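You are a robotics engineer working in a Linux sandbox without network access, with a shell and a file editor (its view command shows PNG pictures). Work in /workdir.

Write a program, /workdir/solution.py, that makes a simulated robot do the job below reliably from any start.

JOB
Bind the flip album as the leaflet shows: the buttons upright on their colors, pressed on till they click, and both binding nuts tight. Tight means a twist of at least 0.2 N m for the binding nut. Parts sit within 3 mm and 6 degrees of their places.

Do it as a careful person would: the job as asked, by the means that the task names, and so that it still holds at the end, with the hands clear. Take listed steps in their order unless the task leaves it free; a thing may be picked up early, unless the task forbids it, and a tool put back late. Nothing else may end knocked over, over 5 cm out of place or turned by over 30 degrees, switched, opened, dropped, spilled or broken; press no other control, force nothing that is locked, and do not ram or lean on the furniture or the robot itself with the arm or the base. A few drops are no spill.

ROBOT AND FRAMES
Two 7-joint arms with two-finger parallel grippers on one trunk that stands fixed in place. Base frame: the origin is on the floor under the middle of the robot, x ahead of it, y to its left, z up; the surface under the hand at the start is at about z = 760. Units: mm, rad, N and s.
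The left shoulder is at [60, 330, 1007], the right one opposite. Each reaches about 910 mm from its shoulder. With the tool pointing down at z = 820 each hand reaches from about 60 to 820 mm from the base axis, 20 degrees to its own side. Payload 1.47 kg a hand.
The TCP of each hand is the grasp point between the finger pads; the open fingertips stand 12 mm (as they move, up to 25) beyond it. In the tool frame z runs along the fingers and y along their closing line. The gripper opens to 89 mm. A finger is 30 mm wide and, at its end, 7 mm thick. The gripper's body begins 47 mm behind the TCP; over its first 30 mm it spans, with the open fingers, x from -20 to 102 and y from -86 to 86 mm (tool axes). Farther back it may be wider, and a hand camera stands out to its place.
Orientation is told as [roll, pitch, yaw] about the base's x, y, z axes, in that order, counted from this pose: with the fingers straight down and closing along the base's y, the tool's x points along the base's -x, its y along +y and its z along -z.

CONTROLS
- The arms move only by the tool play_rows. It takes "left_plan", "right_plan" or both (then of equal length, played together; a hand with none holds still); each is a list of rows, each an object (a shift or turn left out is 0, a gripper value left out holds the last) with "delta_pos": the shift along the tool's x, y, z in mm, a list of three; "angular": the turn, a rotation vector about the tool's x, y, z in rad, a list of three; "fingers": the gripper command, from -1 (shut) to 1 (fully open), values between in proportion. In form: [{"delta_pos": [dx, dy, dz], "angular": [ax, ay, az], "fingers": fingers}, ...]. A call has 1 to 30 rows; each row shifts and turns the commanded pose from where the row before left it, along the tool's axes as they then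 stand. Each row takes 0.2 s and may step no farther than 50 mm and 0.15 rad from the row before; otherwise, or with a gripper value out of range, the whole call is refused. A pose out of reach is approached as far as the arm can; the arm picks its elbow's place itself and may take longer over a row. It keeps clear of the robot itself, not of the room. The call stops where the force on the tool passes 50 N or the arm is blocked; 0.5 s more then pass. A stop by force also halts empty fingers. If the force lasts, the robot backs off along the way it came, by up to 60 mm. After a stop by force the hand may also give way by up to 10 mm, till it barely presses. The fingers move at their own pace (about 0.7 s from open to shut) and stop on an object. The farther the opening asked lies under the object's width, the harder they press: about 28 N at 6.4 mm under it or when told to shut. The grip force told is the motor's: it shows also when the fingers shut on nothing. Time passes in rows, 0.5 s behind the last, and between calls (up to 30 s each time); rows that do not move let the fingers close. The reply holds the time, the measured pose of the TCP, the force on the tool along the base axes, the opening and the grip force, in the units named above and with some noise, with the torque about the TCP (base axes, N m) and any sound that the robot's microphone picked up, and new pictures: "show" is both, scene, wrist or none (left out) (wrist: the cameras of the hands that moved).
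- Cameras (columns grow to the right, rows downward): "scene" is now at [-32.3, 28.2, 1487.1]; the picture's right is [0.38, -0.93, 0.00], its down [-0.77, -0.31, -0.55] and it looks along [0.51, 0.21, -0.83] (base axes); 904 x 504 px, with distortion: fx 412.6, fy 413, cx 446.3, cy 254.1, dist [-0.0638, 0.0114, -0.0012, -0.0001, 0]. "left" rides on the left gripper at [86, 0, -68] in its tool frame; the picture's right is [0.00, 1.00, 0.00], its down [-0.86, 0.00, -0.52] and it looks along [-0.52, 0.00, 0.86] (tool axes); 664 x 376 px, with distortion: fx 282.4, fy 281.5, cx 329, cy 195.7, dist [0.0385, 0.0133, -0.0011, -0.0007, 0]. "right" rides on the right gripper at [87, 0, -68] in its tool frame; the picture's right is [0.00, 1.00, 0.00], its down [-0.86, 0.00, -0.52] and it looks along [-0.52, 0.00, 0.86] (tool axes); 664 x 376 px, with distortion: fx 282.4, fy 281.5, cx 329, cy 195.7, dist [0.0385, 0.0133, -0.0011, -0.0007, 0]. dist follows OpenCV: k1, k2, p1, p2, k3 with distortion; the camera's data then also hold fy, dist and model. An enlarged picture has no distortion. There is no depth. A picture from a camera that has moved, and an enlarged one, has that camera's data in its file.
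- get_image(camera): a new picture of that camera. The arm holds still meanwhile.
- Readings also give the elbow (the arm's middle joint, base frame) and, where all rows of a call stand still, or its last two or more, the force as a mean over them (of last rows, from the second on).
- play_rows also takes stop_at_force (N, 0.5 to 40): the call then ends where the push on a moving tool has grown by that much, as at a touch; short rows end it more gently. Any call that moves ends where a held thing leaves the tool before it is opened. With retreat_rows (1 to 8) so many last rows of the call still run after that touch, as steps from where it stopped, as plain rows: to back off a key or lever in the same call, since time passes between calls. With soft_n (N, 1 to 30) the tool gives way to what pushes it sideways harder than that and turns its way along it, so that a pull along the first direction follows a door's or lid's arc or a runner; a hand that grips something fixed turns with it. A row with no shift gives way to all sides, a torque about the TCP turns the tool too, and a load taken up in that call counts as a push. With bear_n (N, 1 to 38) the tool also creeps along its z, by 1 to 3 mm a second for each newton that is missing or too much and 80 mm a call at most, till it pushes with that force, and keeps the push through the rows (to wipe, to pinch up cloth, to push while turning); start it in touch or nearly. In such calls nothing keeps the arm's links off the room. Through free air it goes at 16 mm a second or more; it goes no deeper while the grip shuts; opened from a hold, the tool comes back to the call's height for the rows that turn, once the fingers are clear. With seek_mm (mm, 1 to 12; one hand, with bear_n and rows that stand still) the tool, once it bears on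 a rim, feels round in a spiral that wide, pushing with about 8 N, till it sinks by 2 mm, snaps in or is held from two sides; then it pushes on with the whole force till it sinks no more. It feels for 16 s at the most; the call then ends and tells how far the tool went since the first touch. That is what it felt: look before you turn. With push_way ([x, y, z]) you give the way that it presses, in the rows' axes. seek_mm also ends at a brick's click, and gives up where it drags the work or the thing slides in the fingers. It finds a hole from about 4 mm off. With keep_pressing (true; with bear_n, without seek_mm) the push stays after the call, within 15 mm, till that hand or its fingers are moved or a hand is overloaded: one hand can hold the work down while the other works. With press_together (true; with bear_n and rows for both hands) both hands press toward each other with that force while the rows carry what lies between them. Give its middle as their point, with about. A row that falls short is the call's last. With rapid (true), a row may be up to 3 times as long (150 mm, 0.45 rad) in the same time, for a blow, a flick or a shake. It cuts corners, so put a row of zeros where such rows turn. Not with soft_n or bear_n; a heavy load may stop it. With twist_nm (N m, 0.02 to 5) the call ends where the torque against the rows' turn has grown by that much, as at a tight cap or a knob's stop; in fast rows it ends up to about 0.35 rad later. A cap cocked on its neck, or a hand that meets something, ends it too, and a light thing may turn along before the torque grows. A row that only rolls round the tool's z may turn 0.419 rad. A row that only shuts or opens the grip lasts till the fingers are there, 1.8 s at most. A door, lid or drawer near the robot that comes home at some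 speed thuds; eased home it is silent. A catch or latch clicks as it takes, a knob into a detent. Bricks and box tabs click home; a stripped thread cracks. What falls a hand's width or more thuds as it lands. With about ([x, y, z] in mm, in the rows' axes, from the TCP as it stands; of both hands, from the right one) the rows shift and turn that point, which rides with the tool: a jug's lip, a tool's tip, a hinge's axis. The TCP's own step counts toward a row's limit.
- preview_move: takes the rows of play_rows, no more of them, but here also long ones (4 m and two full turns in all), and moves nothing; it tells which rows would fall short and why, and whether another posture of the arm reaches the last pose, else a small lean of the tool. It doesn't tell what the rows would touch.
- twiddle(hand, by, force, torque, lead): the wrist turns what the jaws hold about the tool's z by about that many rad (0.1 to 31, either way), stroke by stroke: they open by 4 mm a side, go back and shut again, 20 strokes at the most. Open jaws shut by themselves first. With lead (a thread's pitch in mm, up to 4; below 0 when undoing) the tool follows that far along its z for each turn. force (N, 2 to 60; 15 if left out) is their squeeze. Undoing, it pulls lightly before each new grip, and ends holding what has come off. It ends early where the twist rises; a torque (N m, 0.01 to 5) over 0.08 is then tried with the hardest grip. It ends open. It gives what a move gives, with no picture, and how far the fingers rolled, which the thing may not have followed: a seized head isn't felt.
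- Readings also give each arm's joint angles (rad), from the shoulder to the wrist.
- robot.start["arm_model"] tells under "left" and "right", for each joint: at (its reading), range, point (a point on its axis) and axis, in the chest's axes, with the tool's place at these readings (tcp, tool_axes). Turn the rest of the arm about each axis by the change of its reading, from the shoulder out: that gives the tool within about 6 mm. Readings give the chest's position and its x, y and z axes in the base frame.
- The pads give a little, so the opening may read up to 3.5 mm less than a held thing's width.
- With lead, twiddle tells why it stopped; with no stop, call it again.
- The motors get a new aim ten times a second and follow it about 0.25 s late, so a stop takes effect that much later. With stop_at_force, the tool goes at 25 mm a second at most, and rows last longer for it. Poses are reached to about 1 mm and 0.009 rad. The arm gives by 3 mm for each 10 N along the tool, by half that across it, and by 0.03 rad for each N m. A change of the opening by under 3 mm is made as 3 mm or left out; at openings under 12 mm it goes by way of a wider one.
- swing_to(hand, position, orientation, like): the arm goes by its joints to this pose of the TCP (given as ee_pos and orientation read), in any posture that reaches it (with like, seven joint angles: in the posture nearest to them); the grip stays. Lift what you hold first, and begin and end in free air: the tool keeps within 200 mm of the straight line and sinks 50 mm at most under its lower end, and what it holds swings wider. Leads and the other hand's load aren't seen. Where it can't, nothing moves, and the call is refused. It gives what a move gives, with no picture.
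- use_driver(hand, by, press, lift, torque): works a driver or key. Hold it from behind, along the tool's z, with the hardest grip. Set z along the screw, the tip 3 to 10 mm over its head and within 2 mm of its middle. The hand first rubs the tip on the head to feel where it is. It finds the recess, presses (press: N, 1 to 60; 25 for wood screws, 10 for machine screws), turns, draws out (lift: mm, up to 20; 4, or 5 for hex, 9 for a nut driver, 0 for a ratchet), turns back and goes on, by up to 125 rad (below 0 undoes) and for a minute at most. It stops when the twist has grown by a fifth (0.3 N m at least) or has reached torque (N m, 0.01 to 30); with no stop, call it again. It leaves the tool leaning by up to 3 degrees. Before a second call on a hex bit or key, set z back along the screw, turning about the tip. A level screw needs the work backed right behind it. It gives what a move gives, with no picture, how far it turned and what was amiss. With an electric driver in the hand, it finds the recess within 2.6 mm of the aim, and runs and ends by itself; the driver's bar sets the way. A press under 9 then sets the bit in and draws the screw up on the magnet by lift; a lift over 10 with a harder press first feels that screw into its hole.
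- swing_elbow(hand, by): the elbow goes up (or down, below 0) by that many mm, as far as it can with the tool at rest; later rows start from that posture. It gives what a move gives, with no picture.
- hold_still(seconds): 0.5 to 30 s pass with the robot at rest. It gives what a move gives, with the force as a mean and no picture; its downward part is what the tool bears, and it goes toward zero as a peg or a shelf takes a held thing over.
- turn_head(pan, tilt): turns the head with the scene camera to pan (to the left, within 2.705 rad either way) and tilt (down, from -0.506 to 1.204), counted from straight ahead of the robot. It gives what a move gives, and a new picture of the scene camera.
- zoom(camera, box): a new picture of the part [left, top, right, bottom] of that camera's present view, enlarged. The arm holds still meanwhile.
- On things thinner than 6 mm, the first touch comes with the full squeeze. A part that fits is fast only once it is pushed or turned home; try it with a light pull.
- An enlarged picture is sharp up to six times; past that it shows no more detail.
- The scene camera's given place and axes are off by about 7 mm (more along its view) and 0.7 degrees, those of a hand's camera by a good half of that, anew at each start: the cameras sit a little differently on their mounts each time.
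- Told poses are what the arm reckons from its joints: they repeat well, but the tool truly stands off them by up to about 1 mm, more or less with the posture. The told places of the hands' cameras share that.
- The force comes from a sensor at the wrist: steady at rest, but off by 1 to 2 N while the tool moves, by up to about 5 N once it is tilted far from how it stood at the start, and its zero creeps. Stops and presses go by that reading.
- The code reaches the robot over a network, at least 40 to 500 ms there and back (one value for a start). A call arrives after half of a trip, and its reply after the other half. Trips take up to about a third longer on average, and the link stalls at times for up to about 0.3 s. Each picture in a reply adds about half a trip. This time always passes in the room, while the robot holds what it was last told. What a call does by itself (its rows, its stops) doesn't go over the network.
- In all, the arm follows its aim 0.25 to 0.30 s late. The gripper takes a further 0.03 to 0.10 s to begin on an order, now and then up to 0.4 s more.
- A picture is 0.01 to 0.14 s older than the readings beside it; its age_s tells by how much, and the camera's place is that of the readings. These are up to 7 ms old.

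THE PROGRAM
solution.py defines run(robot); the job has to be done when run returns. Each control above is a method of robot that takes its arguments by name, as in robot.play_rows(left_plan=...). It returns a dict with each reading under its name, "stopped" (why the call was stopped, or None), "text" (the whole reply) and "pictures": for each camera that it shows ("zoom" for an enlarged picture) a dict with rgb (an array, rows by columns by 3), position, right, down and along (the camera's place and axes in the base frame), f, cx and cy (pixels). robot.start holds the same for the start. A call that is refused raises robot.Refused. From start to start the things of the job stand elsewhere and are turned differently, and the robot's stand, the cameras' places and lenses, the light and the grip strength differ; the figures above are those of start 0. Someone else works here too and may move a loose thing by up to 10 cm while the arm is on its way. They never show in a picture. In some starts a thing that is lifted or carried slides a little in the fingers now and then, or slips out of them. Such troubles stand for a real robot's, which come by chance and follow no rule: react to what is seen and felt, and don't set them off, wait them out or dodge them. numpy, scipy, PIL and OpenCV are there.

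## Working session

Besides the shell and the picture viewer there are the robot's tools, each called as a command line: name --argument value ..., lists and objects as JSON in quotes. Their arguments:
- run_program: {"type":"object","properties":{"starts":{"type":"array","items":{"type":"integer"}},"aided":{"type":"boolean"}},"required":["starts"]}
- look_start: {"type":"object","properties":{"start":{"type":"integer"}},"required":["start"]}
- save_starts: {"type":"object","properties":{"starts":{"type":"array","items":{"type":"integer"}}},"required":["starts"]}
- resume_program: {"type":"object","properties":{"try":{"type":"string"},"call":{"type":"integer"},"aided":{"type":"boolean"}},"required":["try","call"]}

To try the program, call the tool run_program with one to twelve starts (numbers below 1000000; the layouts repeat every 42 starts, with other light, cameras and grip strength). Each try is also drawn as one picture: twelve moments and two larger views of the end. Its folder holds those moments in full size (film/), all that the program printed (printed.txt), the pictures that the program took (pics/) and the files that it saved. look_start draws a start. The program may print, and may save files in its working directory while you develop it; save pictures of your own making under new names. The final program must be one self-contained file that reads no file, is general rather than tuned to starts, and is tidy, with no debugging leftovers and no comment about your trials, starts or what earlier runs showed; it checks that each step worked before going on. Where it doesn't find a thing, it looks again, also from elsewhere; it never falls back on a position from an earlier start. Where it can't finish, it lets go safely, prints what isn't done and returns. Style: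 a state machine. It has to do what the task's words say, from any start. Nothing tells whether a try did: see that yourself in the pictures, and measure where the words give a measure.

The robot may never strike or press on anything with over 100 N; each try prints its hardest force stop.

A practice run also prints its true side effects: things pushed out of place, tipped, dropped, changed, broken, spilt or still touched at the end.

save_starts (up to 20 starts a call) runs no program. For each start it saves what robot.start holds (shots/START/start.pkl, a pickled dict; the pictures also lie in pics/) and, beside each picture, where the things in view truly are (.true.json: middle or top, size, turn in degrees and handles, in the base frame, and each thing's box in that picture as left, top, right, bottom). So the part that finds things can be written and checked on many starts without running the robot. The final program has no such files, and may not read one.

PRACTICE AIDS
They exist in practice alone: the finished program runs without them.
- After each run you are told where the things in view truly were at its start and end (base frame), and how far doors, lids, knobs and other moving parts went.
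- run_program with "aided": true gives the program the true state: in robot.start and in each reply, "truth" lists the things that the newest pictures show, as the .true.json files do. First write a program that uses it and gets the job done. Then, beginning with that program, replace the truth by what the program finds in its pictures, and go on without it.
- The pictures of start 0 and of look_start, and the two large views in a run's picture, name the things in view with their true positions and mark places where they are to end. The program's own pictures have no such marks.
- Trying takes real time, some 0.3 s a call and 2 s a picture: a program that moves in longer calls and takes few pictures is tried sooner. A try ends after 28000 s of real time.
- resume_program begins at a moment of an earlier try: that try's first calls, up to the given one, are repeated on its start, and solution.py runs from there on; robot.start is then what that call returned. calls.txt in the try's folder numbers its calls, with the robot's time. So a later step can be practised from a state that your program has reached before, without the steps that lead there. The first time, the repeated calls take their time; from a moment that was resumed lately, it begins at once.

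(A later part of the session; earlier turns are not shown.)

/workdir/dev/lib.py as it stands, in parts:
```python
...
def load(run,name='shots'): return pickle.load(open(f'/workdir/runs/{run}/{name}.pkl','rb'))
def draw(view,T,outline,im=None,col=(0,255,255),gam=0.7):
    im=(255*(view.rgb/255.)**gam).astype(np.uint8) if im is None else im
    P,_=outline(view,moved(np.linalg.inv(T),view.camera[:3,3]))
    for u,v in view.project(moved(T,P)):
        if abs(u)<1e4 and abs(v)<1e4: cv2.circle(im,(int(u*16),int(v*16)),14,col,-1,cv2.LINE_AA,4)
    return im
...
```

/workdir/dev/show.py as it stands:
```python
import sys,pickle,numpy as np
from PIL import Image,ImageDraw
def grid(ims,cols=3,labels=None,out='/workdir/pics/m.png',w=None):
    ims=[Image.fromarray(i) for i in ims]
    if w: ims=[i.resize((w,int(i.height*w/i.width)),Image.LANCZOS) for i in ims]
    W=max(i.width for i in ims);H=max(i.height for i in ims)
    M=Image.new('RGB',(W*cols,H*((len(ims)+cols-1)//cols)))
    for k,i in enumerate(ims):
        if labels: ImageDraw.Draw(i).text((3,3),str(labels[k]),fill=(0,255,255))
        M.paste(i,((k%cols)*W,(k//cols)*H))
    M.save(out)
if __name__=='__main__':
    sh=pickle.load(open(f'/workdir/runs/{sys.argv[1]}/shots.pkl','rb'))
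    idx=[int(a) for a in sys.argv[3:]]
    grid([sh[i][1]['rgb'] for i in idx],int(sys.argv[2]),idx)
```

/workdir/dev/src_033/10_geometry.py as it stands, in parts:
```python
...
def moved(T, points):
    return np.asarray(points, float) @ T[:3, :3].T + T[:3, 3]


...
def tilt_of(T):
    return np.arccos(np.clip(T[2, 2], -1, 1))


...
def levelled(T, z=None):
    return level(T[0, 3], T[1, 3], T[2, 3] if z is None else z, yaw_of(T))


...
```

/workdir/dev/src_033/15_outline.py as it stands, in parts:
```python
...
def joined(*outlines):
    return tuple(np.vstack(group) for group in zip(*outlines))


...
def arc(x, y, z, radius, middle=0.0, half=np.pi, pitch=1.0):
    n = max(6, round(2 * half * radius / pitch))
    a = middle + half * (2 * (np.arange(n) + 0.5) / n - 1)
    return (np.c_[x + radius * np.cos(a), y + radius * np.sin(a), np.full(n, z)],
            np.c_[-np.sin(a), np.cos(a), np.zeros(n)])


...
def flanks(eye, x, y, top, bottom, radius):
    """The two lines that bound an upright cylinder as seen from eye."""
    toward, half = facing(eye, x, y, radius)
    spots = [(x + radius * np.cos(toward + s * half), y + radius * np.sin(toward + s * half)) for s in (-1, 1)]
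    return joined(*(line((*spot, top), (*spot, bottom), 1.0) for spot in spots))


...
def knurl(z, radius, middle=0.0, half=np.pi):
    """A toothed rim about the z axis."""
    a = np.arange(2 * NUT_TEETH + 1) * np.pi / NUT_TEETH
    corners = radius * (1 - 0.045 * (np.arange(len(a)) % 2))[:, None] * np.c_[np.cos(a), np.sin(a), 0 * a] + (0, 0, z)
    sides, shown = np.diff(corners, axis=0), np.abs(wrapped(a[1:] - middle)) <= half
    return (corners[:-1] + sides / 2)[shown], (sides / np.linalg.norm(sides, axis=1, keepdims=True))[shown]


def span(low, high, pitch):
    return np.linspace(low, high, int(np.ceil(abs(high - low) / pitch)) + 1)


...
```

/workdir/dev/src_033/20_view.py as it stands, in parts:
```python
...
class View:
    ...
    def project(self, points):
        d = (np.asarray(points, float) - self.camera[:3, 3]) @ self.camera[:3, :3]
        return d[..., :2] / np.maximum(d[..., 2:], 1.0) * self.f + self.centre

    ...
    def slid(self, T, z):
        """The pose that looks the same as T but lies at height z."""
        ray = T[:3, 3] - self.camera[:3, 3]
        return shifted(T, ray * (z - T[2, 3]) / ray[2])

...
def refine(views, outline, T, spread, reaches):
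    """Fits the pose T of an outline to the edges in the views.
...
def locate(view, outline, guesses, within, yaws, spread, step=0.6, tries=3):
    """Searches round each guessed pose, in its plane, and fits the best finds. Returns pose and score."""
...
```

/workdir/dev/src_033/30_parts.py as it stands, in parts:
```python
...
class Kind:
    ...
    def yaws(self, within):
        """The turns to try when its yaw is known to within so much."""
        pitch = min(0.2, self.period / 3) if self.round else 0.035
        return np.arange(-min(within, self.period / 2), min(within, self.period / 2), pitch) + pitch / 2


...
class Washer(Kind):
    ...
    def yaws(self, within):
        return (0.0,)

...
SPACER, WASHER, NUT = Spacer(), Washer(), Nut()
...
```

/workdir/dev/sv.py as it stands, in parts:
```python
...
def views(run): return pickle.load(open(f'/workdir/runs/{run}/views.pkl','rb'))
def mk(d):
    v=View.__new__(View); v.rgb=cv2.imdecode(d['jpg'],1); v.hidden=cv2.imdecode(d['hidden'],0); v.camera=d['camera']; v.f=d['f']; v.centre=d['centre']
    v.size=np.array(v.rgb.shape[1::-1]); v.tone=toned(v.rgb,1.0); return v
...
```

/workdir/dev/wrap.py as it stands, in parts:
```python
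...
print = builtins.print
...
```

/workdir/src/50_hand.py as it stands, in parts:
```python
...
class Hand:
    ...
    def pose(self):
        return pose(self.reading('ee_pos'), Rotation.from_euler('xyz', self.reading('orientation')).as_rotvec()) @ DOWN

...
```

View /workdir/pics/m.png

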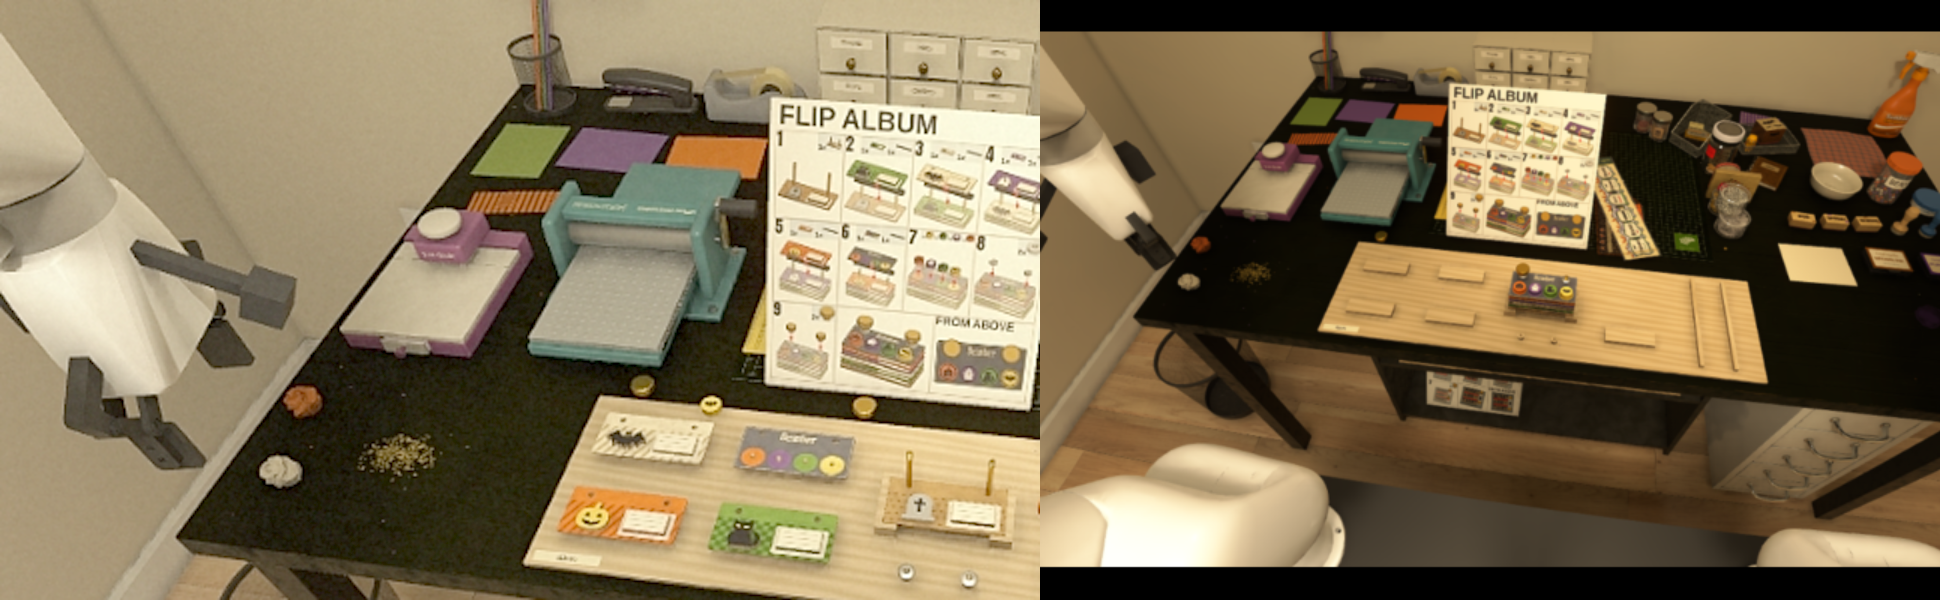

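```bash
cd /workdir/dev; cat sv.py; python sv.py 034_start15 95 96 117 103
```

```text
"""sv.py run ids... : draw kept views"""
from lib import *
KINDS={k.name:k for k in [BACK_COVER,*SHEETS,*BUTTONS,SPACER,WASHER,NUT]}
def views(run): return pickle.load(open(f'/workdir/runs/{run}/views.pkl','rb'))
def mk(d):
    v=View.__new__(View); v.rgb=cv2.imdecode(d['jpg'],1); v.hidden=cv2.imdecode(d['hidden'],0); v.camera=d['camera']; v.f=d['f']; v.centre=d['centre']
    v.size=np.array(v.rgb.shape[1::-1]); v.tone=toned(v.rgb,1.0); return v
def bench_of(d):
    b=Bench(levelled(d['album'],BOARD_Z)); b.album=d['album']; b.done=d['done']; return b
def picture(d,T=None):
    v=mk(d); T=d['T'][1] if T is None else T
    if d['tag']=='mark': im=draw(v,T,lambda _,e:globals()[d['kind']](e))
    elif d['kind']=='chart': im=(255*(v.rgb/255.)**0.7).astype(np.uint8)
    else: im=draw(v,T,lambda _,e:KINDS[d['kind']].outline(e))
    im[(v.hidden>0)&(cv2.erode(v.hidden,np.ones((3,3)))==0)]=(255,0,255)
    return im
if __name__=='__main__':
    ims=[]
    for a in sys.argv[1:]:
        if '_' in a: V=views(a)
        else: ims.append(picture(V[int(a)]))
    grid(ims,2)
```

View /workdir/pics/m.png

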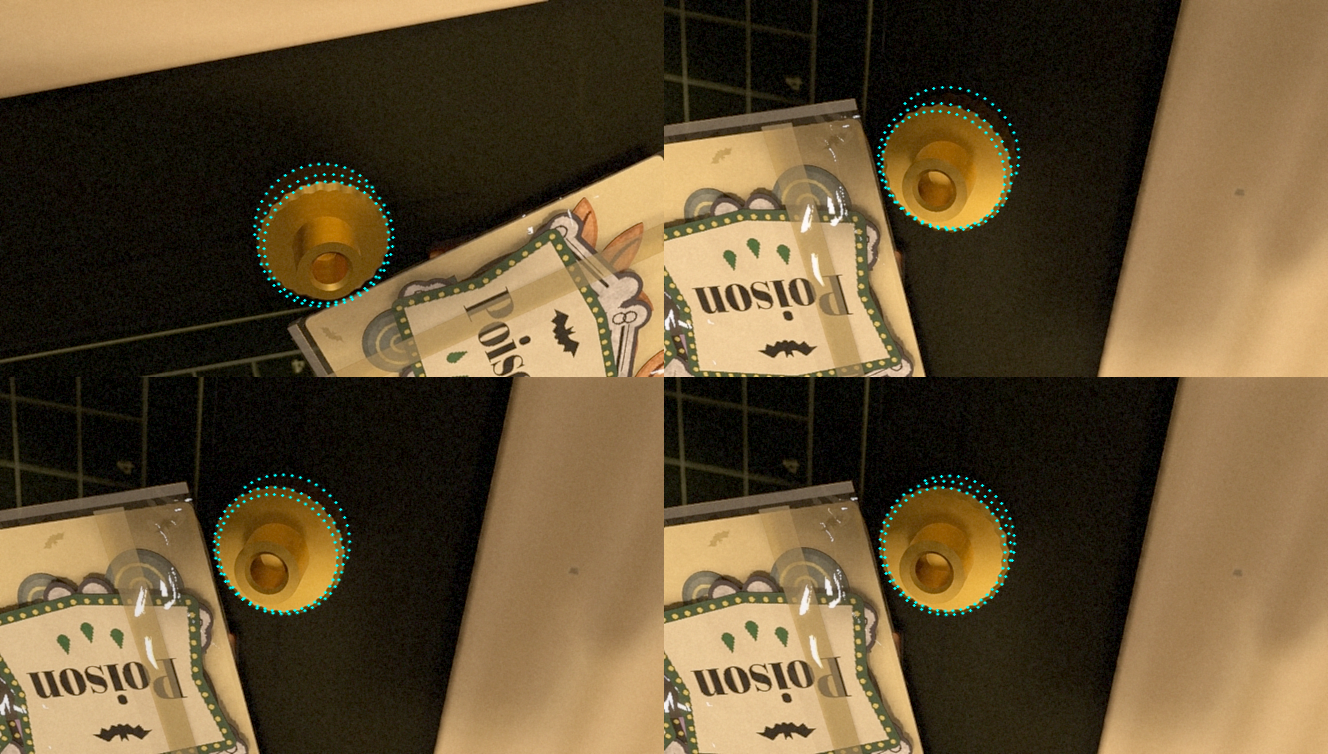

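```bash
cd /workdir/dev; cat lib.py | head -40; cat > n1.py <<'E'
from sv import *
ims=[]
for run,ids in (('034_start15',(95,96)),('033_start13',(93,94,95,101,102,104))):
    V=views(run)
    for i in ids:
        d=V[i]; v=mk(d); 
        if d['kind']!='nut': continue
        c=v.project(d['T'][1][:3,3]).astype(int); h=110
        im=cv2.copyMakeBorder(v.rgb,h,h,h,h,0)[c[1]:c[1]+2*h,c[0]:c[0]+2*h]
        ims.append((255*(cv2.resize(im,(440,440),interpolation=cv2.INTER_CUBIC)/255.)**0.7).astype(np.uint8))
grid(ims,4)
E
python n1.py
```

```text
import sys,pickle,glob,time; sys.path.insert(0,'/workdir/dev')
import numpy as np, cv2
from scipy.spatial.transform import Rotation
from scipy import ndimage
from show import grid
np.set_printoptions(precision=2,suppress=True,linewidth=200)
FAINTEST_EDGE=0.8; FAIR_EDGE=3.0; CLEAR_EDGE=5.0
for f in sorted(glob.glob('/workdir/src/[0-9]*.py')): exec(compile(open(f).read(),f,'exec'))
def load(run,name='shots'): return pickle.load(open(f'/workdir/runs/{run}/{name}.pkl','rb'))
def draw(view,T,outline,im=None,col=(0,255,255),gam=0.7):
    im=(255*(view.rgb/255.)**gam).astype(np.uint8) if im is None else im
    P,_=outline(view,moved(np.linalg.inv(T),view.camera[:3,3]))
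    for u,v in view.project(moved(T,P)):
        if abs(u)<1e4 and abs(v)<1e4: cv2.circle(im,(int(u*16),int(v*16)),14,col,-1,cv2.LINE_AA,4)
    return im
def desc(T): return f'{T[:3,3]} yaw {np.degrees(yaw_of(T)):.1f} lean {np.degrees(lean_of(T)[:2])}'
_t=np.arcsin(0.5175)
MOUNT0=pose((86.55,0,-67.5)); MOUNT0[:3,:3]=np.array([[0,1,0],[-np.cos(_t),0,-np.sin(_t)],[-np.sin(_t),0,np.cos(_t)]]).T
def gridded(v,T,half,res,step=10,gam=0.7):
    im=(255*(v.flattened(T,half,res)[0]/255.)**gam).astype(np.uint8)[::-1,::-1].copy(); ov=im.copy(); H,W=im.shape[:2]
    for x in range(-int(half[0]//step)*step,int(half[0])+1,step):
        r=int(round(H//2-x/res)); cv2.line(ov,(0,r),(W,r),(0,255,255),1); cv2.putText(im,str(x),(0,r),0,0.4,(255,255,255))
    for y in range(-int(half[1]//step)*step,int(half[1])+1,step):
        r=int(round(W//2-y/res)); cv2.line(ov,(r,0),(r,H),(0,255,255),1); cv2.putText(im,str(y),(r,12),0,0.4,(255,255,255))
    return cv2.addWeighted(im,0.75,ov,0.25,0)
def C0():
    e=np.load('/workdir/dev/e0.npy'); M=MOUNT0.copy(); M[:3,3]=np.array([86.6,0,-67])+e[:3]+[0,0,1.25]; M[:3,:3]=cv2.Rodrigues(e[3:6])[0]@M[:3,:3]
    N=MOUNT0.copy(); N[:3,3]=[86.6,0,-67]
    return np.linalg.inv(N)@M
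```

View /workdir/pics/m.png

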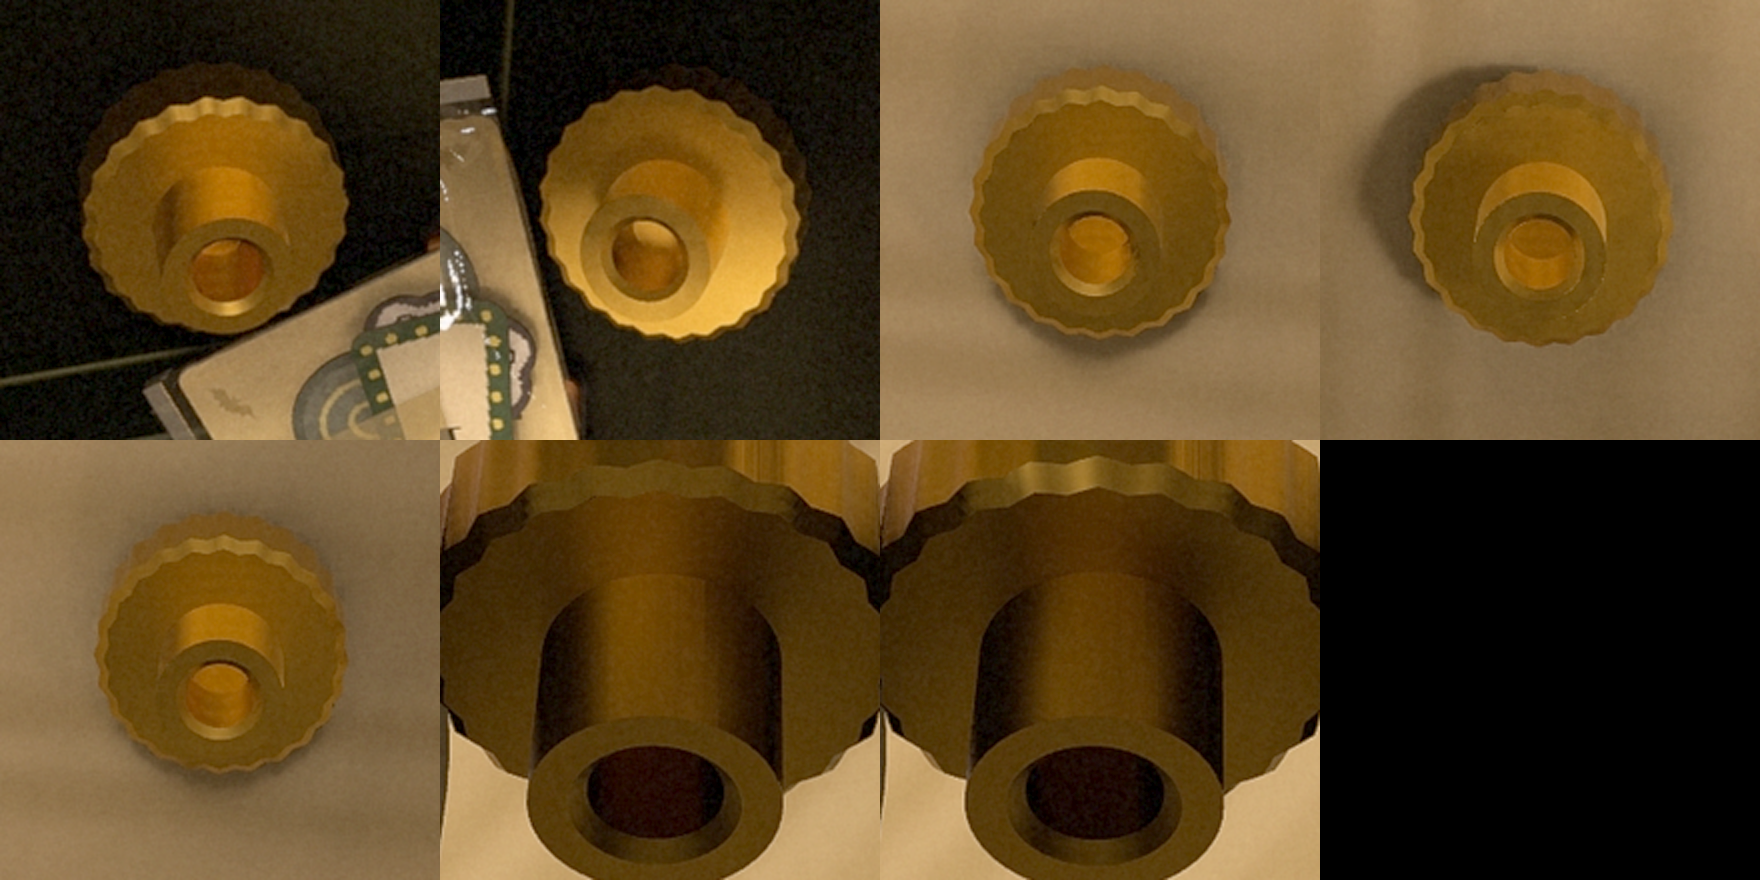

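```bash
cd /workdir/dev; cat > n2.py <<'E'
from sv import *
from scipy.optimize import minimize
st=pickle.load(open(sorted(glob.glob('/workdir/shots/*/start.pkl'))[0],'rb'))
m=st['arm_model']['left']
for k,v in m.items():
    if isinstance(v,list) and isinstance(v[0],dict):
        for j in v: print(j)
def unhidden(outline, eye, drums):
    points, tangents = outline
    rays = (eye - points) / np.linalg.norm(eye - points, axis=1, keepdims=True)
    x, y, z = (points + span(0.8, 26, 1.5)[:, None, None] * rays).T
    hidden = np.any([(np.hypot(x, y) < radius) & (z < top) & (z > bottom) for radius, top, bottom in drums], axis=(0, 2))
    return points[~hidden], tangents[~hidden]
def mkout(p):
    R,H,B,B2,Z2=p
    def outline(eye):
        o=joined(knurl(0,11.4),knurl(-1,12.4),knurl(-H+1,12.4),knurl(-H,11.4),flanks(eye,0,0,-1,-H+1,12.2),
                 arc(0,0,-H,R,pitch=0.7),arc(0,0,-20.8,R,pitch=0.7),flanks(eye,0,0,-H,-20.8,R),arc(0,0,-20.8,B,pitch=0.7))
        return unhidden(o,eye,((11.4,0,-H),(R-0.1,-H,-20.8)))
    return outline
data=[]
for run,ids,z in (('034_start15',(95,96),760),('033_start13',(93,94,95,101,102),766)):
    V=views(run)
    for i in ids:
        d=V[i]; v=mk(d); T=d['T'][1]
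        top=v.slid(levelled(T),z+9) if i<101 or run[2]=='4' else T
        G=top@pose((0,0,-9),(0,np.pi,0))
        T,s=locate(v,mkout((5.6,9,3.8,0,0)),[G],12,NUT.yaws(np.pi),NUT.spread,0.5)
        data.append((v,T)); print(run,i,round(s,2),T[:3,3],np.degrees(tilt_of(T)).round(1))
def total(p): return np.array([refine([v],lambda _,e:mkout(p)(e),T,NUT.spread,(0.7,0.45,0.35))[1] for v,T in data])
p=[5.6,9,3.8,0,0]
for k,vals in ((0,(5.2,5.4,5.5,5.6,5.8,6)),(1,(8,8.5,8.8,9,9.2,9.5)),(2,(3.2,3.4,3.6,3.7,3.8,4.0)),(0,(5.3,5.4,5.5,5.6,5.7))):
    r=[total(p[:k]+[x]+p[k+1:]).mean() for x in vals]; p[k]=vals[int(np.argmax(r))]; print(k,vals,np.round(r,3))
print(p,total(p))
ims=[]
for v,T in data:
    T=refine([v],lambda _,e:mkout(p)(e),T,NUT.spread,(0.7,0.45,0.35))[0]
    im=draw(v,T,lambda _,e:mkout(p)(e)); c=v.project(moved(T,(0,0,-10))).astype(int); h=180
    ims.append(cv2.copyMakeBorder(im,h,h,h,h,0)[c[1]:c[1]+2*h,c[0]:c[0]+2*h])
grid(ims,4)
E
OMP_NUM_THREADS=1 python n2.py
```

```text
034_start15 95 0.49 [724.18 -38.49 763.05] 179.5
034_start15 96 0.53 [724.94 -41.41 766.82] 178.0
033_start13 93 0.29 [664.86  66.38 769.38] 179.1
033_start13 94 0.6 [654.32  12.1  767.04] 176.5
033_start13 95 0.59 [654.85  10.99 767.17] 176.4
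033_start13 101 0.62 [654.69  12.11 766.46] 175.5
033_start13 102 0.49 [642.36  83.67 854.93] 179.7
0 (5.2, 5.4, 5.5, 5.6, 5.8, 6) [0.42 0.46 0.5  0.52 0.53 0.49]
1 (8, 8.5, 8.8, 9, 9.2, 9.5) [0.51 0.53 0.54 0.53 0.53 0.54]
2 (3.2, 3.4, 3.6, 3.7, 3.8, 4.0) [0.51 0.51 0.51 0.52 0.54 0.55]
0 (5.3, 5.4, 5.5, 5.6, 5.7) [0.44 0.45 0.46 0.49 0.53]
[5.7, 9.5, 4.0, 0, 0] [0.46 0.5  0.29 0.7  0.66 0.63 0.47]
```

View /workdir/pics/m.png

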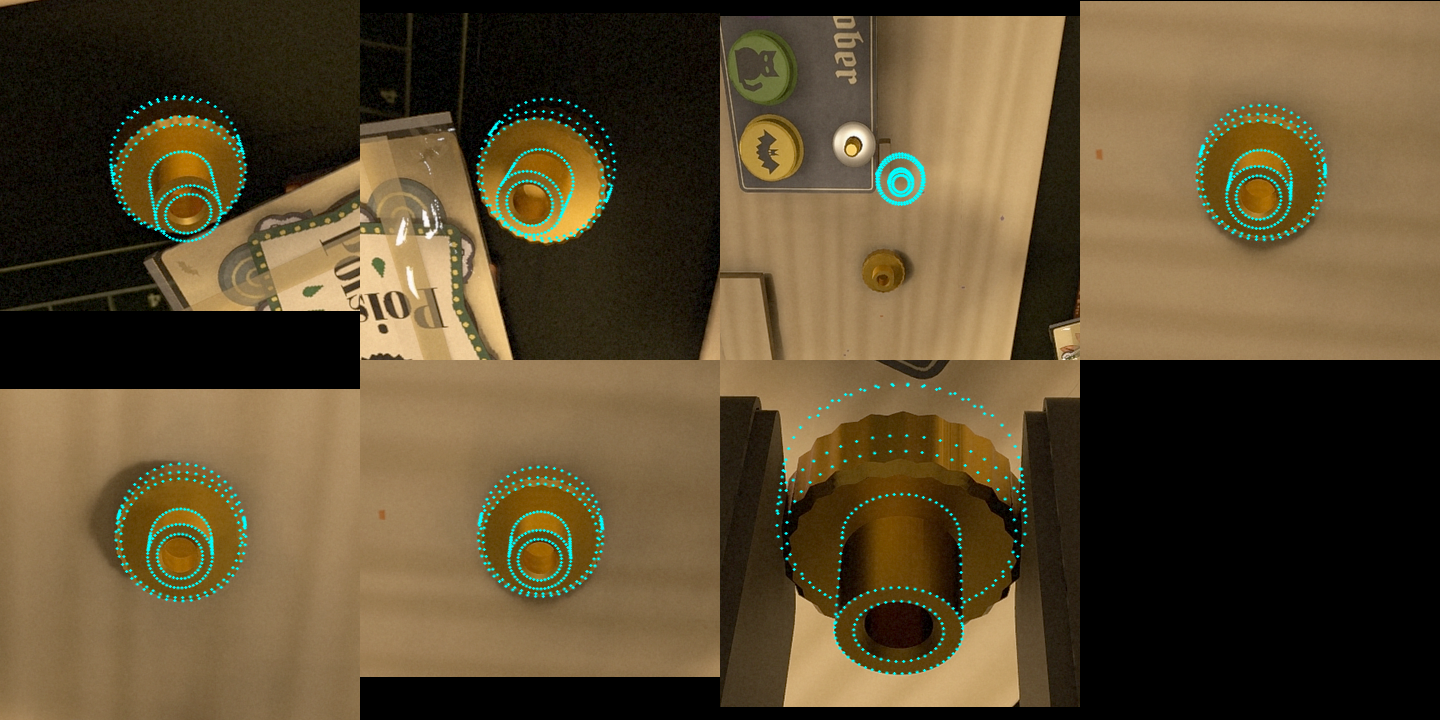

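```bash
cd /workdir/dev; cat > n3.py <<'E'
from sv import *
exec(open('n2.py').read().split("def unhidden")[1].split("def mkout")[0].join(["def unhidden",""]))
def mkout(p):
    R,L,B,C,S,R2=p   # shank radius, shank length, mouth, chamfer height, side length, underside radius
    H=20.8-L
    def outline(eye):
        o=joined(knurl(-H+C+S,12.4),knurl(-H+C,12.4),knurl(-H,R2),
                 arc(0,0,-H,R,pitch=0.7),arc(0,0,-20.8,R,pitch=0.7),flanks(eye,0,0,-H,-20.8,R),arc(0,0,-20.8,B,pitch=0.7))
        return unhidden(o,eye,((11.4,0,-H),(R-0.1,-H,-20.8)))
    return outline
data=[]
p=[5.7,9,4.0,1,7,11.4]
for run,ids,z in (('034_start15',(95,96),760),('033_start13',(94,95,101,102,104),766)):
    V=views(run)
    for i in ids:
        d=V[i]; v=mk(d); T=d['T'][1]
        top=v.slid(levelled(T),z+9) if i<102 else T
        G=top@pose((0,0,-10),(0,np.pi,0))
        T,s=locate(v,mkout(p),[G],12,NUT.yaws(np.pi),NUT.spread,0.5)
        data.append([v,T]); print(run,i,round(s,2),T[:3,3],np.degrees(tilt_of(T)).round(1))
def total(p,upd=False):
    r=[refine([v],lambda _,e:mkout(p)(e),T,NUT.spread,(1.2,0.7,0.45,0.35)) for v,T in data]
    if upd:
        for d,x in zip(data,r): d[1]=x[0]
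    return np.array([x[1] for x in r])
for rep in range(3):
  for k,st in ((1,0.5),(0,0.1),(2,0.15),(3,0.2),(4,0.5),(5,0.15)):
    vals=p[k]+st*np.arange(-2,3)/(1+(rep==2))
    r=[total(p[:k]+[x]+p[k+1:]).mean() for x in vals]; p[k]=vals[int(np.argmax(r))]
  print(np.round(p,2),total(p,True))
ims=[]
for v,T in data:
    print(T[:3,3],np.degrees(tilt_of(T)).round(1))
    im=draw(v,T,lambda _,e:mkout(p)(e)); c=v.project(moved(T,(0,0,-10))).astype(int); h=180
    ims.append(cv2.copyMakeBorder(im,h,h,h,h,0)[c[1]:c[1]+2*h,c[0]:c[0]+2*h])
grid(ims,4)
st=pickle.load(open(sorted(glob.glob('/workdir/shots/*/start.pkl'))[0],'rb'))
print(str(st['arm_model']['left'])[:1200])
E
OMP_NUM_THREADS=1 python n3.py
```

```text
034_start15 95 0.64 [724.59 -38.5  759.96] 179.1
034_start15 96 0.66 [725.79 -38.59 759.98] 179.3
033_start13 94 0.68 [653.92  12.19 764.5 ] 179.9
033_start13 95 0.63 [654.83  10.74 764.32] 179.7
033_start13 101 0.66 [654.05  12.16 764.24] 179.7
033_start13 102 0.61 [644.73  79.37 850.91] 179.6
033_start13 104 0.62 [646.4   79.36 853.38] 179.5
[ 5.9  9.5  4.   0.8  7.  11.4] [0.71 0.79 0.77 0.78 0.75 0.75 0.76]
[ 5.9  9.   4.   0.8  7.  11.4] [0.75 0.8  0.76 0.78 0.76 0.89 0.9 ]
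[ 5.9  9.   4.   0.8  7.  11.4] [0.75 0.8  0.77 0.78 0.76 0.89 0.9 ]
[724.38 -38.54 759.93] 179.7
[725.8  -38.55 759.73] 179.5
[653.85  12.23 764.42] 179.6
[654.79  10.67 764.17] 179.6
[653.87  12.16 764.36] 179.7
[644.63  79.53 850.94] 179.9
[646.29  79.54 853.42] 179.8
{'at': [0.63914, -0.3934, -0.25918, 2.04046, -0.09844, 1.48318, -2.73476], 'range': [[-3.05433, 3.05433], [-2.02458, 2.05949], [-3.05433, 3.05433], [-0.05236, 3.15905], [-3.05433, 3.05433], [-1.65806, 3.10669], [-3.05433, 3.05433]], 'point': [[60.0, 330.0, 0.0], [60.0, 330.0, 0.0], [-30.1, 397.0, 270.6], [15.5, 379.8, 290.1], [338.0, 248.9, 336.9], [338.0, 248.9, 336.9], [407.7, 218.8, 239.8]], 'axis': [[0.0, 0.0, -1.0], [0.5965, 0.8026, 0.0], [0.3076, -0.2286, -0.9236], [0.3865, 0.917, -0.0982], [-0.9145, 0.3949, 0.0877], [0.3964, 0.9181, -0.0004], [0.0003, 0.0003, 1.0]], 'slides': [False, False, False, False, False, False, False], 'tcp': [407.7, 218.7, 90.0], 'tool_axes': [[-1.0, 0.0008, 0.0003], [0.0008, 1.0, -0.0003], [-0.0003, -0.0003, -1.0]]}
```

View /workdir/pics/m.png

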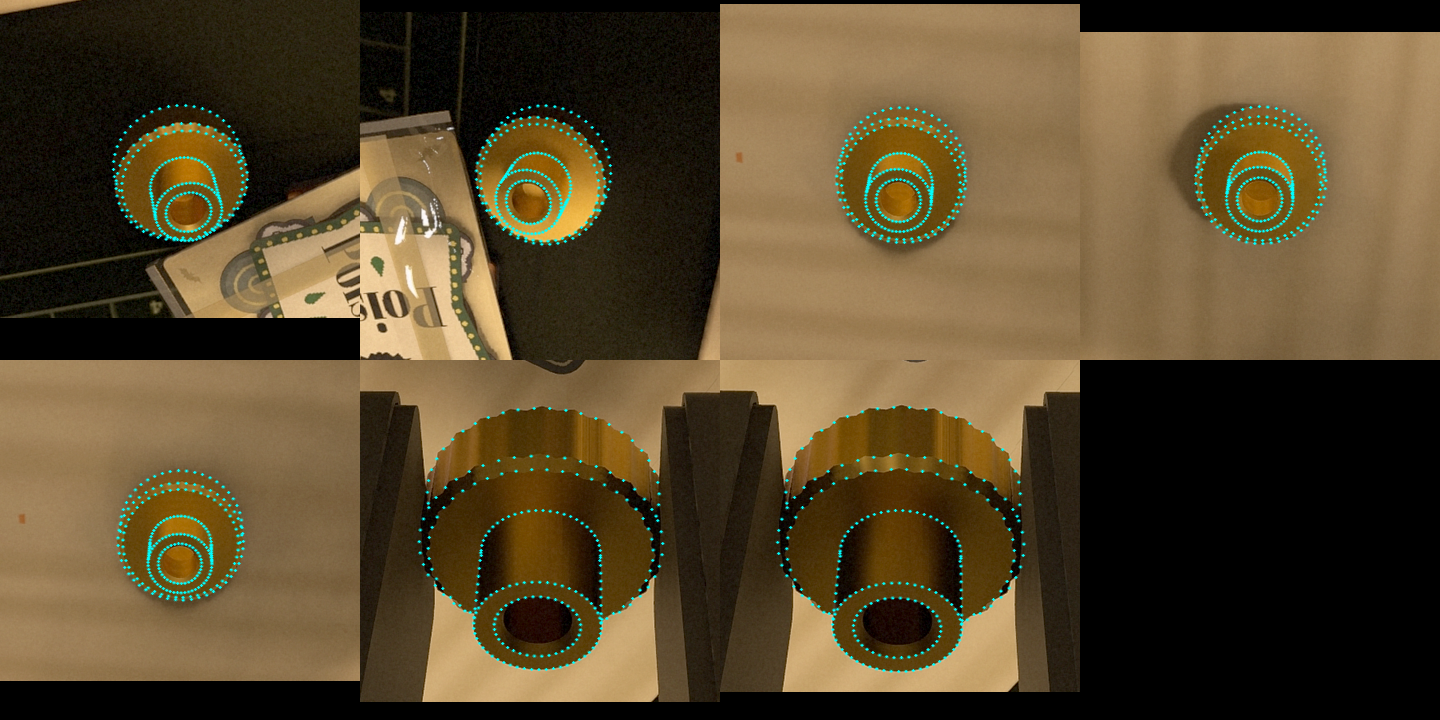

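```bash
cd /workdir; grep -l -i "nut" shots/*/pics/*.true.json 2>/dev/null | head; python - <<'E'
import glob,json,pickle
seen=set()
for f in glob.glob('shots/*/pics/*.true.json')+glob.glob('shots/*/*.true.json'):
    d=json.load(open(f))
    for t in (d if isinstance(d,list) else d.get('things',[])):
        if 'nut' in t['name'] or 'washer' in t['name'] or 'button' in t['name']:
            k=(t['name'],str(t.get('size')))
            if k not in seen: seen.add(k); print(f,t)
E
grep -h "nut.*| err" runs/03[34]_*/log.txt | cut -c1-200 | head -5; grep -h -o "binding nut[^;]*" runs/*/*.txt | head -5; grep -h "measure#.* nut 0.[89]" runs/034_*/log.txt | sed 's/.*turn \[[^]]*\] //' | awk '{gsub(/[][]/,"");print $3}' | sort -n | tr '\n' ' '
```

```text
shots/3/pics/000_scene.true.json {'name': 'washer', 'centre': [345.0, 260.0, 776.0], 'size': [17.0, 17.0, 4.0], 'yaw': -90.0, 'tilt': 0, 'foot_top_z': [774.0, 778.0], 'box': [428, 257, 436, 263]}
shots/3/pics/000_scene.true.json {'name': 'pumpkin button', 'centre': [467.0, 93.0, 771.0], 'size': [22.0, 22.0, 10.0], 'yaw': -131.0, 'tilt': 0, 'foot_top_z': [766.0, 776.0], 'box': [512, 244, 522, 254]}
shots/3/pics/000_scene.true.json {'name': 'ghost button', 'centre': [543.0, 88.0, 770.0], 'size': [22.0, 22.0, 10.0], 'yaw': 115.0, 'tilt': 36, 'foot_top_z': [757.0, 783.0], 'box': [525, 224, 535, 231]}
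shots/3/pics/000_scene.true.json {'name': 'cat button', 'centre': [547.0, 250.0, 768.0], 'size': [22.0, 22.0, 10.0], 'yaw': -12.0, 'tilt': 22, 'foot_top_z': [759.0, 778.0], 'box': [467, 200, 476, 208]}
shots/3/pics/000_scene.true.json {'name': 'bat button', 'centre': [505.0, 271.0, 771.0], 'size': [22.0, 22.0, 10.0], 'yaw': 57.0, 'tilt': 0, 'foot_top_z': [766.0, 776.0], 'box': [453, 208, 462, 216]}
771.65 781.03 781.09 781.15 781.23 781.23 781.28 781.28 781.3 781.3 781.33 781.34 781.46 781.5 781.79 782.32 785.69 785.74 785.99 786.1 786.33 786.95 787.05 845.57 845.62 845.75 845.85 845.9 845.91 845.92 845.98 845.99 846.01 846.01 846.16 846.23 846.42 860.54 861.01 861.44 861.68 861.99 862.17 862.32 862.41 862.6 862.79 863.34 863.5 863.61 863.85 
```

```bash
cd /workdir; for s in 10 8 14; do awk '/ALIGN step 16/{p=1} /CHOOSE step 17/{p=0} p' runs/034_start$s/log.txt | sed 's/  */ /g' | grep -vE " play l 1 \[| play r 1 \[" | cut -c1-150 | head -24; echo; done
```

```text
 762.4 ALIGN step 16 (after call 465)
 762.4 measure#85 nut 0.86 shift [ 0.41 -0.73 -3.35] turn [ 0.41 -0.04 0.2 ] [561.96 59.04 862.17] yaw -75.4 lean [-0.2 -0.5] 
 762.4 mark#86 0.88 shift [ 1.18 -0.36 -0. ]
 762.4 mark#87 0.89 shift [ 1.13 -0.13 -0. ]
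 762.4 album shift [1.06 0.04 0.3 ] [524.93 30.03 780.66] yaw 0.2 lean [0. 0.]
 762.4 INSERT step 16 (after call 468)
 762.4 OFFSET [ 1.1 -0.27 0. ]
 764.2 c469 play l 2 [544.1 71.8 880.2] [-0.01 -0.08 -1.04] F [ 0.2 -0.7 -1.6] w 24.8 18.5 Tz 0.01 
 765.2 c470 play l 2 3.0 [545. 71.5 880. ] [-0.01 -0.08 -1.04] F [ 0.3 -0.5 -1.8] w 24.8 18.6 Tz 0.01 
 767.0 c471 play l 6 3.0 [545. 72. 876.] [-0. -0.07 -1.04] F [ 0.6 -0.4 -1.6] w 24.8 17.7 Tz 0.01 
 769.5 c472 play l 9 3.0 [545.3 71.8 871.8] [-0. -0.07 -1.04] F [ 0.3 -0.1 -0.4] w 24.8 18.3 Tz 0.0 stopped in row 9 (left hand): the force on the too
 769.5 START_NUT step 16 (after call 472)
 776.1 c473 play l 30 [545.1 68.5 872. ] [-0.01 -0.07 1.16] F [ 0.2 -0.1 -0.9] w 24.8 17.8 q [ 1. 0.4 -0.6] Tz -0.01 
 777.6 c474 play l 5 [543.9 69.4 871.1] [-0.01 -0.08 0.48] F [-0.4 0.1 -0.8] w 24.8 18.4 Tz 0.0 
 778.6 TIGHTEN step 16 (after call 475)
 782.7 c476 play l 17 [545.7 70.1 888.1] [-0. 0. 2.62] F [-0.1 -0.3 -0.5] w 36.8 0.0 q [ 1.2 0.5 -0.8] Tz 0.0 
 784.9 c477 play l 8 3.0 [545.9 70. 863. ] [-0. 0. 2.62] F [ 0.5 -0.1 -0.3] w 36.8 0.2 Tz 0.0 
 846.4 c478 twid l 0 [545.6 71.4 861.2] [0. 0.02 0.32] F [ 0.4 -0.1 -0.2] w 37.2 0.0 Tz -0.01 17.994 
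 851.2 c480 play l 17 [546. 69.5 862.4] [0. 0. 2.62] F [ 0.5 -0.2 -0.6] w 37.2 0.0 q [0.4 0.4 0.1] Tz -0.01 
 857.6 c487 play l 3 [545.8 69.4 862.4] [-0.01 -0. 2.62] F [ 0.5 0.1 -0.5] w 36.4 0.2 Tz 0.0 
 921.5 c488 twid l 0 [544.2 71.5 859.7] [-0.01 -0. 0.32] F [0.1 0. 0. ] w 37.6 0.0 Tz 0.01 17.994 
 926.3 c490 play l 17 [546.2 70.8 862.2] [ 0. -0.01 2.62] F [ 0.2 -0.6 -0.7] w 37.6 0.1 q [0.3 0.4 0.2] Tz 0.0 
 932.7 c497 play l 3 [545.8 70. 862.1] [-0.01 0. 2.62] F [ 0.2 -0.1 -0.4] w 36.4 0.0 Tz 0.0 
 947.2 c498 twid l 0 [544.6 70.8 861.9] [-0. -0. 2.66] F [-0.1 -0.4 -0.5] w 37.6 0.0 Tz 0.0 0.82 the twist at the wrist rose to the torque asked for

 770.1 ALIGN step 16 (after call 447)
 770.1 measure#86 nut 0.85 shift [ 0.77 -0.68 -2.13] turn [ 0.05 -0.12 0.21] [506.92 269.16 862.79] yaw -76.2 lean [-0.3 0.3] 
 770.1 mark#87 0.85 shift [ 0.34 0.44 -0. ]
 770.1 mark#88 0.90 shift [-0.4 -0.12 -0. ]
 770.1 album shift [ 0.34 -0.82 -0.8 ] [475.46 229.27 779.9 ] yaw -0.4 lean [0. 0.]
 770.1 INSERT step 16 (after call 450)
 770.1 OFFSET [ 1.1 -0.27 0. ]
 774.3 c452 play l 5 3.0 [494.7 271.4 877.9] [ 0. -0.08 -0.8 ] F [0.5 0.1 0. ] w 24.8 17.6 Tz -0.01 
 776.2 c453 play l 6 3.0 [495.1 271.1 873.9] [ 0. -0.08 -0.8 ] F [0.3 0.2 0. ] w 24.8 18.0 Tz 0.0 
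 778.4 c454 play l 8 3.0 [495.3 271.2 870.2] [ 0. -0.08 -0.79] F [-0.1 0.2 1. ] w 24.8 17.5 Tz 0.0 stopped in row 7 (left hand): the force on the tool
 779.5 c455 play l 2 [495.4 271.1 870.1] [ 0. -0.08 -0.79] F [-0.1 0.1 2.7] w 24.8 17.6 Tz 0.0 
 785.0 c460 play l 5 3.0 [493.6 271.7 869.2] [ 0. -0.08 -0.79] F [-0.1 0.2 -0.3] w 24.8 17.9 Tz 0.0 stopped in row 5 (left hand): the force on the too
 785.0 START_NUT step 16 (after call 460)
 791.7 c461 play l 30 [495.7 266.8 870. ] [ 0.01 -0.08 1.38] F [-0.1 -0.3 -0.1] w 24.8 17.5 q [ 0.4 0. -0.2] Tz 0.01 
 793.3 c462 play l 4 [493.8 268.2 870.4] [ 0.01 -0.07 0.83] F [ 0.2 0.3 -0.2] w 24.8 17.7 Tz 0.0 
 794.8 TIGHTEN step 16 (after call 463)
 798.9 c464 play l 17 [496.8 268.9 888. ] [ 0. -0.01 2.96] F [0.1 0. 0. ] w 36.7 0.0 q [ 0.3 0. -0.2] Tz 0.0 
 801.3 c465 play l 8 3.0 [496.8 268.9 861.8] [ 0. -0.01 2.96] F [-0.1 -0.1 0.3] w 36.7 0.0 Tz 0.0 
 863.0 c466 twid l 0 [495. 268.7 859.5] [ 0. -0. 0.67] F [0.1 0.1 0. ] w 36.4 0.0 Tz 0.0 17.994 
 868.1 c468 play l 17 [496.8 268. 861.2] [ 0. -0. 2.96] F [0.2 0.2 0.1] w 36.4 0.1 q [0.1 0.1 0. ] Tz 0.0 
 875.6 c475 play l 3 [496.5 268.8 862.2] [-0. 0. 2.96] F [ 0.2 0. -0.1] w 36.4 0.2 Tz -0.01 
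 938.1 c476 twid l 0 [494.3 269.9 860.4] [-0.02 -0. 0.67] F [ 0.5 -0.1 0. ] w 37.7 0.2 Tz -0.01 17.994 
 943.2 c478 play l 17 [496.4 268.5 861.9] [0. 0. 2.96] F [0.1 0.2 0.2] w 37.7 0.1 q [0.1 0.1 0.1] Tz -0.01 
 950.6 c485 play l 3 [497. 269. 861.9] [-0. -0. 2.96] F [0.3 0.3 0.4] w 36.4 0.1 Tz -0.01 

 801.7 ALIGN step 16 (after call 447)
 801.7 measure#83 nut 0.88 shift [ 0.33 -0.34 -2.94] turn [ 0.42 -0.19 1.81] [603.88 169.96 861.99] yaw -88.5 lean [-0.3 -0.3] 
 801.7 mark#84 0.88 shift [ 1.48 -1.95 -0. ]
 801.7 mark#85 0.88 shift [ 1.97 -1.59 -0. ]
 801.7 album shift [ 1.48 -1.19 0.48] [575.55 128.54 781.08] yaw -0.3 lean [0. 0.]
 801.7 INSERT step 16 (after call 450)
 801.7 OFFSET [ 1.1 -0.27 0. ]
 805.0 c452 play l 2 3.0 [596.5 168.2 879.7] [ 0. 0. -0.81] F [ 0.5 -0.5 0.1] w 24.8 18.0 Tz 0.0 
 806.7 c453 play l 5 3.0 [597.7 167.1 876.2] [ 0.01 0.01 -0.81] F [ 0.3 -0.2 0.1] w 24.8 18.5 Tz 0.01 
 809.3 c454 play l 9 3.0 [597.8 167.3 872. ] [-0. 0.01 -0.82] F [ 0.5 -0.2 1. ] w 24.8 17.9 Tz 0.01 stopped in row 9 (left hand): the force on the too
 809.3 START_NUT step 16 (after call 454)
 816.0 c455 play l 30 [596.5 169.2 871.4] [0. 0.01 1.34] F [-1.4 -0.7 -1.6] w 24.8 17.7 q [ 0.7 0.4 -0.5] Tz 0.0 
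 817.7 c456 play l 5 [597.6 169.5 871.5] [0. 0.01 0.65] F [-1.1 1.8 0.3] w 24.8 18.6 Tz 0.01 
 818.8 TIGHTEN step 16 (after call 457)
 823.0 c458 play l 17 [596.3 167.8 888.5] [0. 0.01 2.86] F [ 0.5 -0.4 0.3] w 37.0 0.0 q [ 0.9 0.5 -0.7] Tz 0.01 
 825.3 c459 play l 8 3.0 [596.5 167.7 863.9] [0. 0.01 2.85] F [ 0.4 -0.1 0.4] w 37.0 0.0 Tz 0.01 
 888.3 c460 twid l 0 [595. 169.1 861.8] [0.01 0.01 0.55] F [ 0.5 -0.6 0.2] w 37.6 0.0 Tz 0.01 17.994 
 893.3 c462 play l 17 [596.7 168.9 863.1] [0. 0. 2.86] F [ 0.6 -0.1 0.3] w 37.6 0.2 q [ 0.3 0.4 -0. ] Tz 0.01 
 900.6 c469 play l 3 [596.9 168.2 863.4] [-0. 0.01 2.85] F [ 0.4 -0.5 0.4] w 37.0 0.1 Tz 0.02 
 964.4 c470 twid l 0 [593.5 169. 861.4] [-0. -0.01 0.56] F [ 0.5 -0.7 0.1] w 37.3 0.1 Tz 0.01 17.994 
 969.5 c472 play l 17 [597.7 168.8 863.1] [ 0.01 -0. 2.86] F [ 0.8 -0.8 0.1] w 37.3 0.1 q [0.2 0.4 0.1] Tz 0.01 
 976.9 c479 play l 3 [597.2 169. 862.9] [-0. 0.01 2.85] F [ 0.6 -0.9 0. ] w 36.3 0.0 Tz 0.02 
 991.8 c480 twid l 0 [594.8 169.3 862.9] [0. 0. 2.9] F [ 0.7 -0.8 0. ] w 37.6 0.0 Tz 0.01 0.82 the twist at the wrist rose to the torque asked for
 1011.4 c500 play l 2 [597.3 169.2 873.2] [0. 0. 1.67] F [ 0.7 -0.8 0. ] w 36.3 0.1 Tz 0.02 
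```

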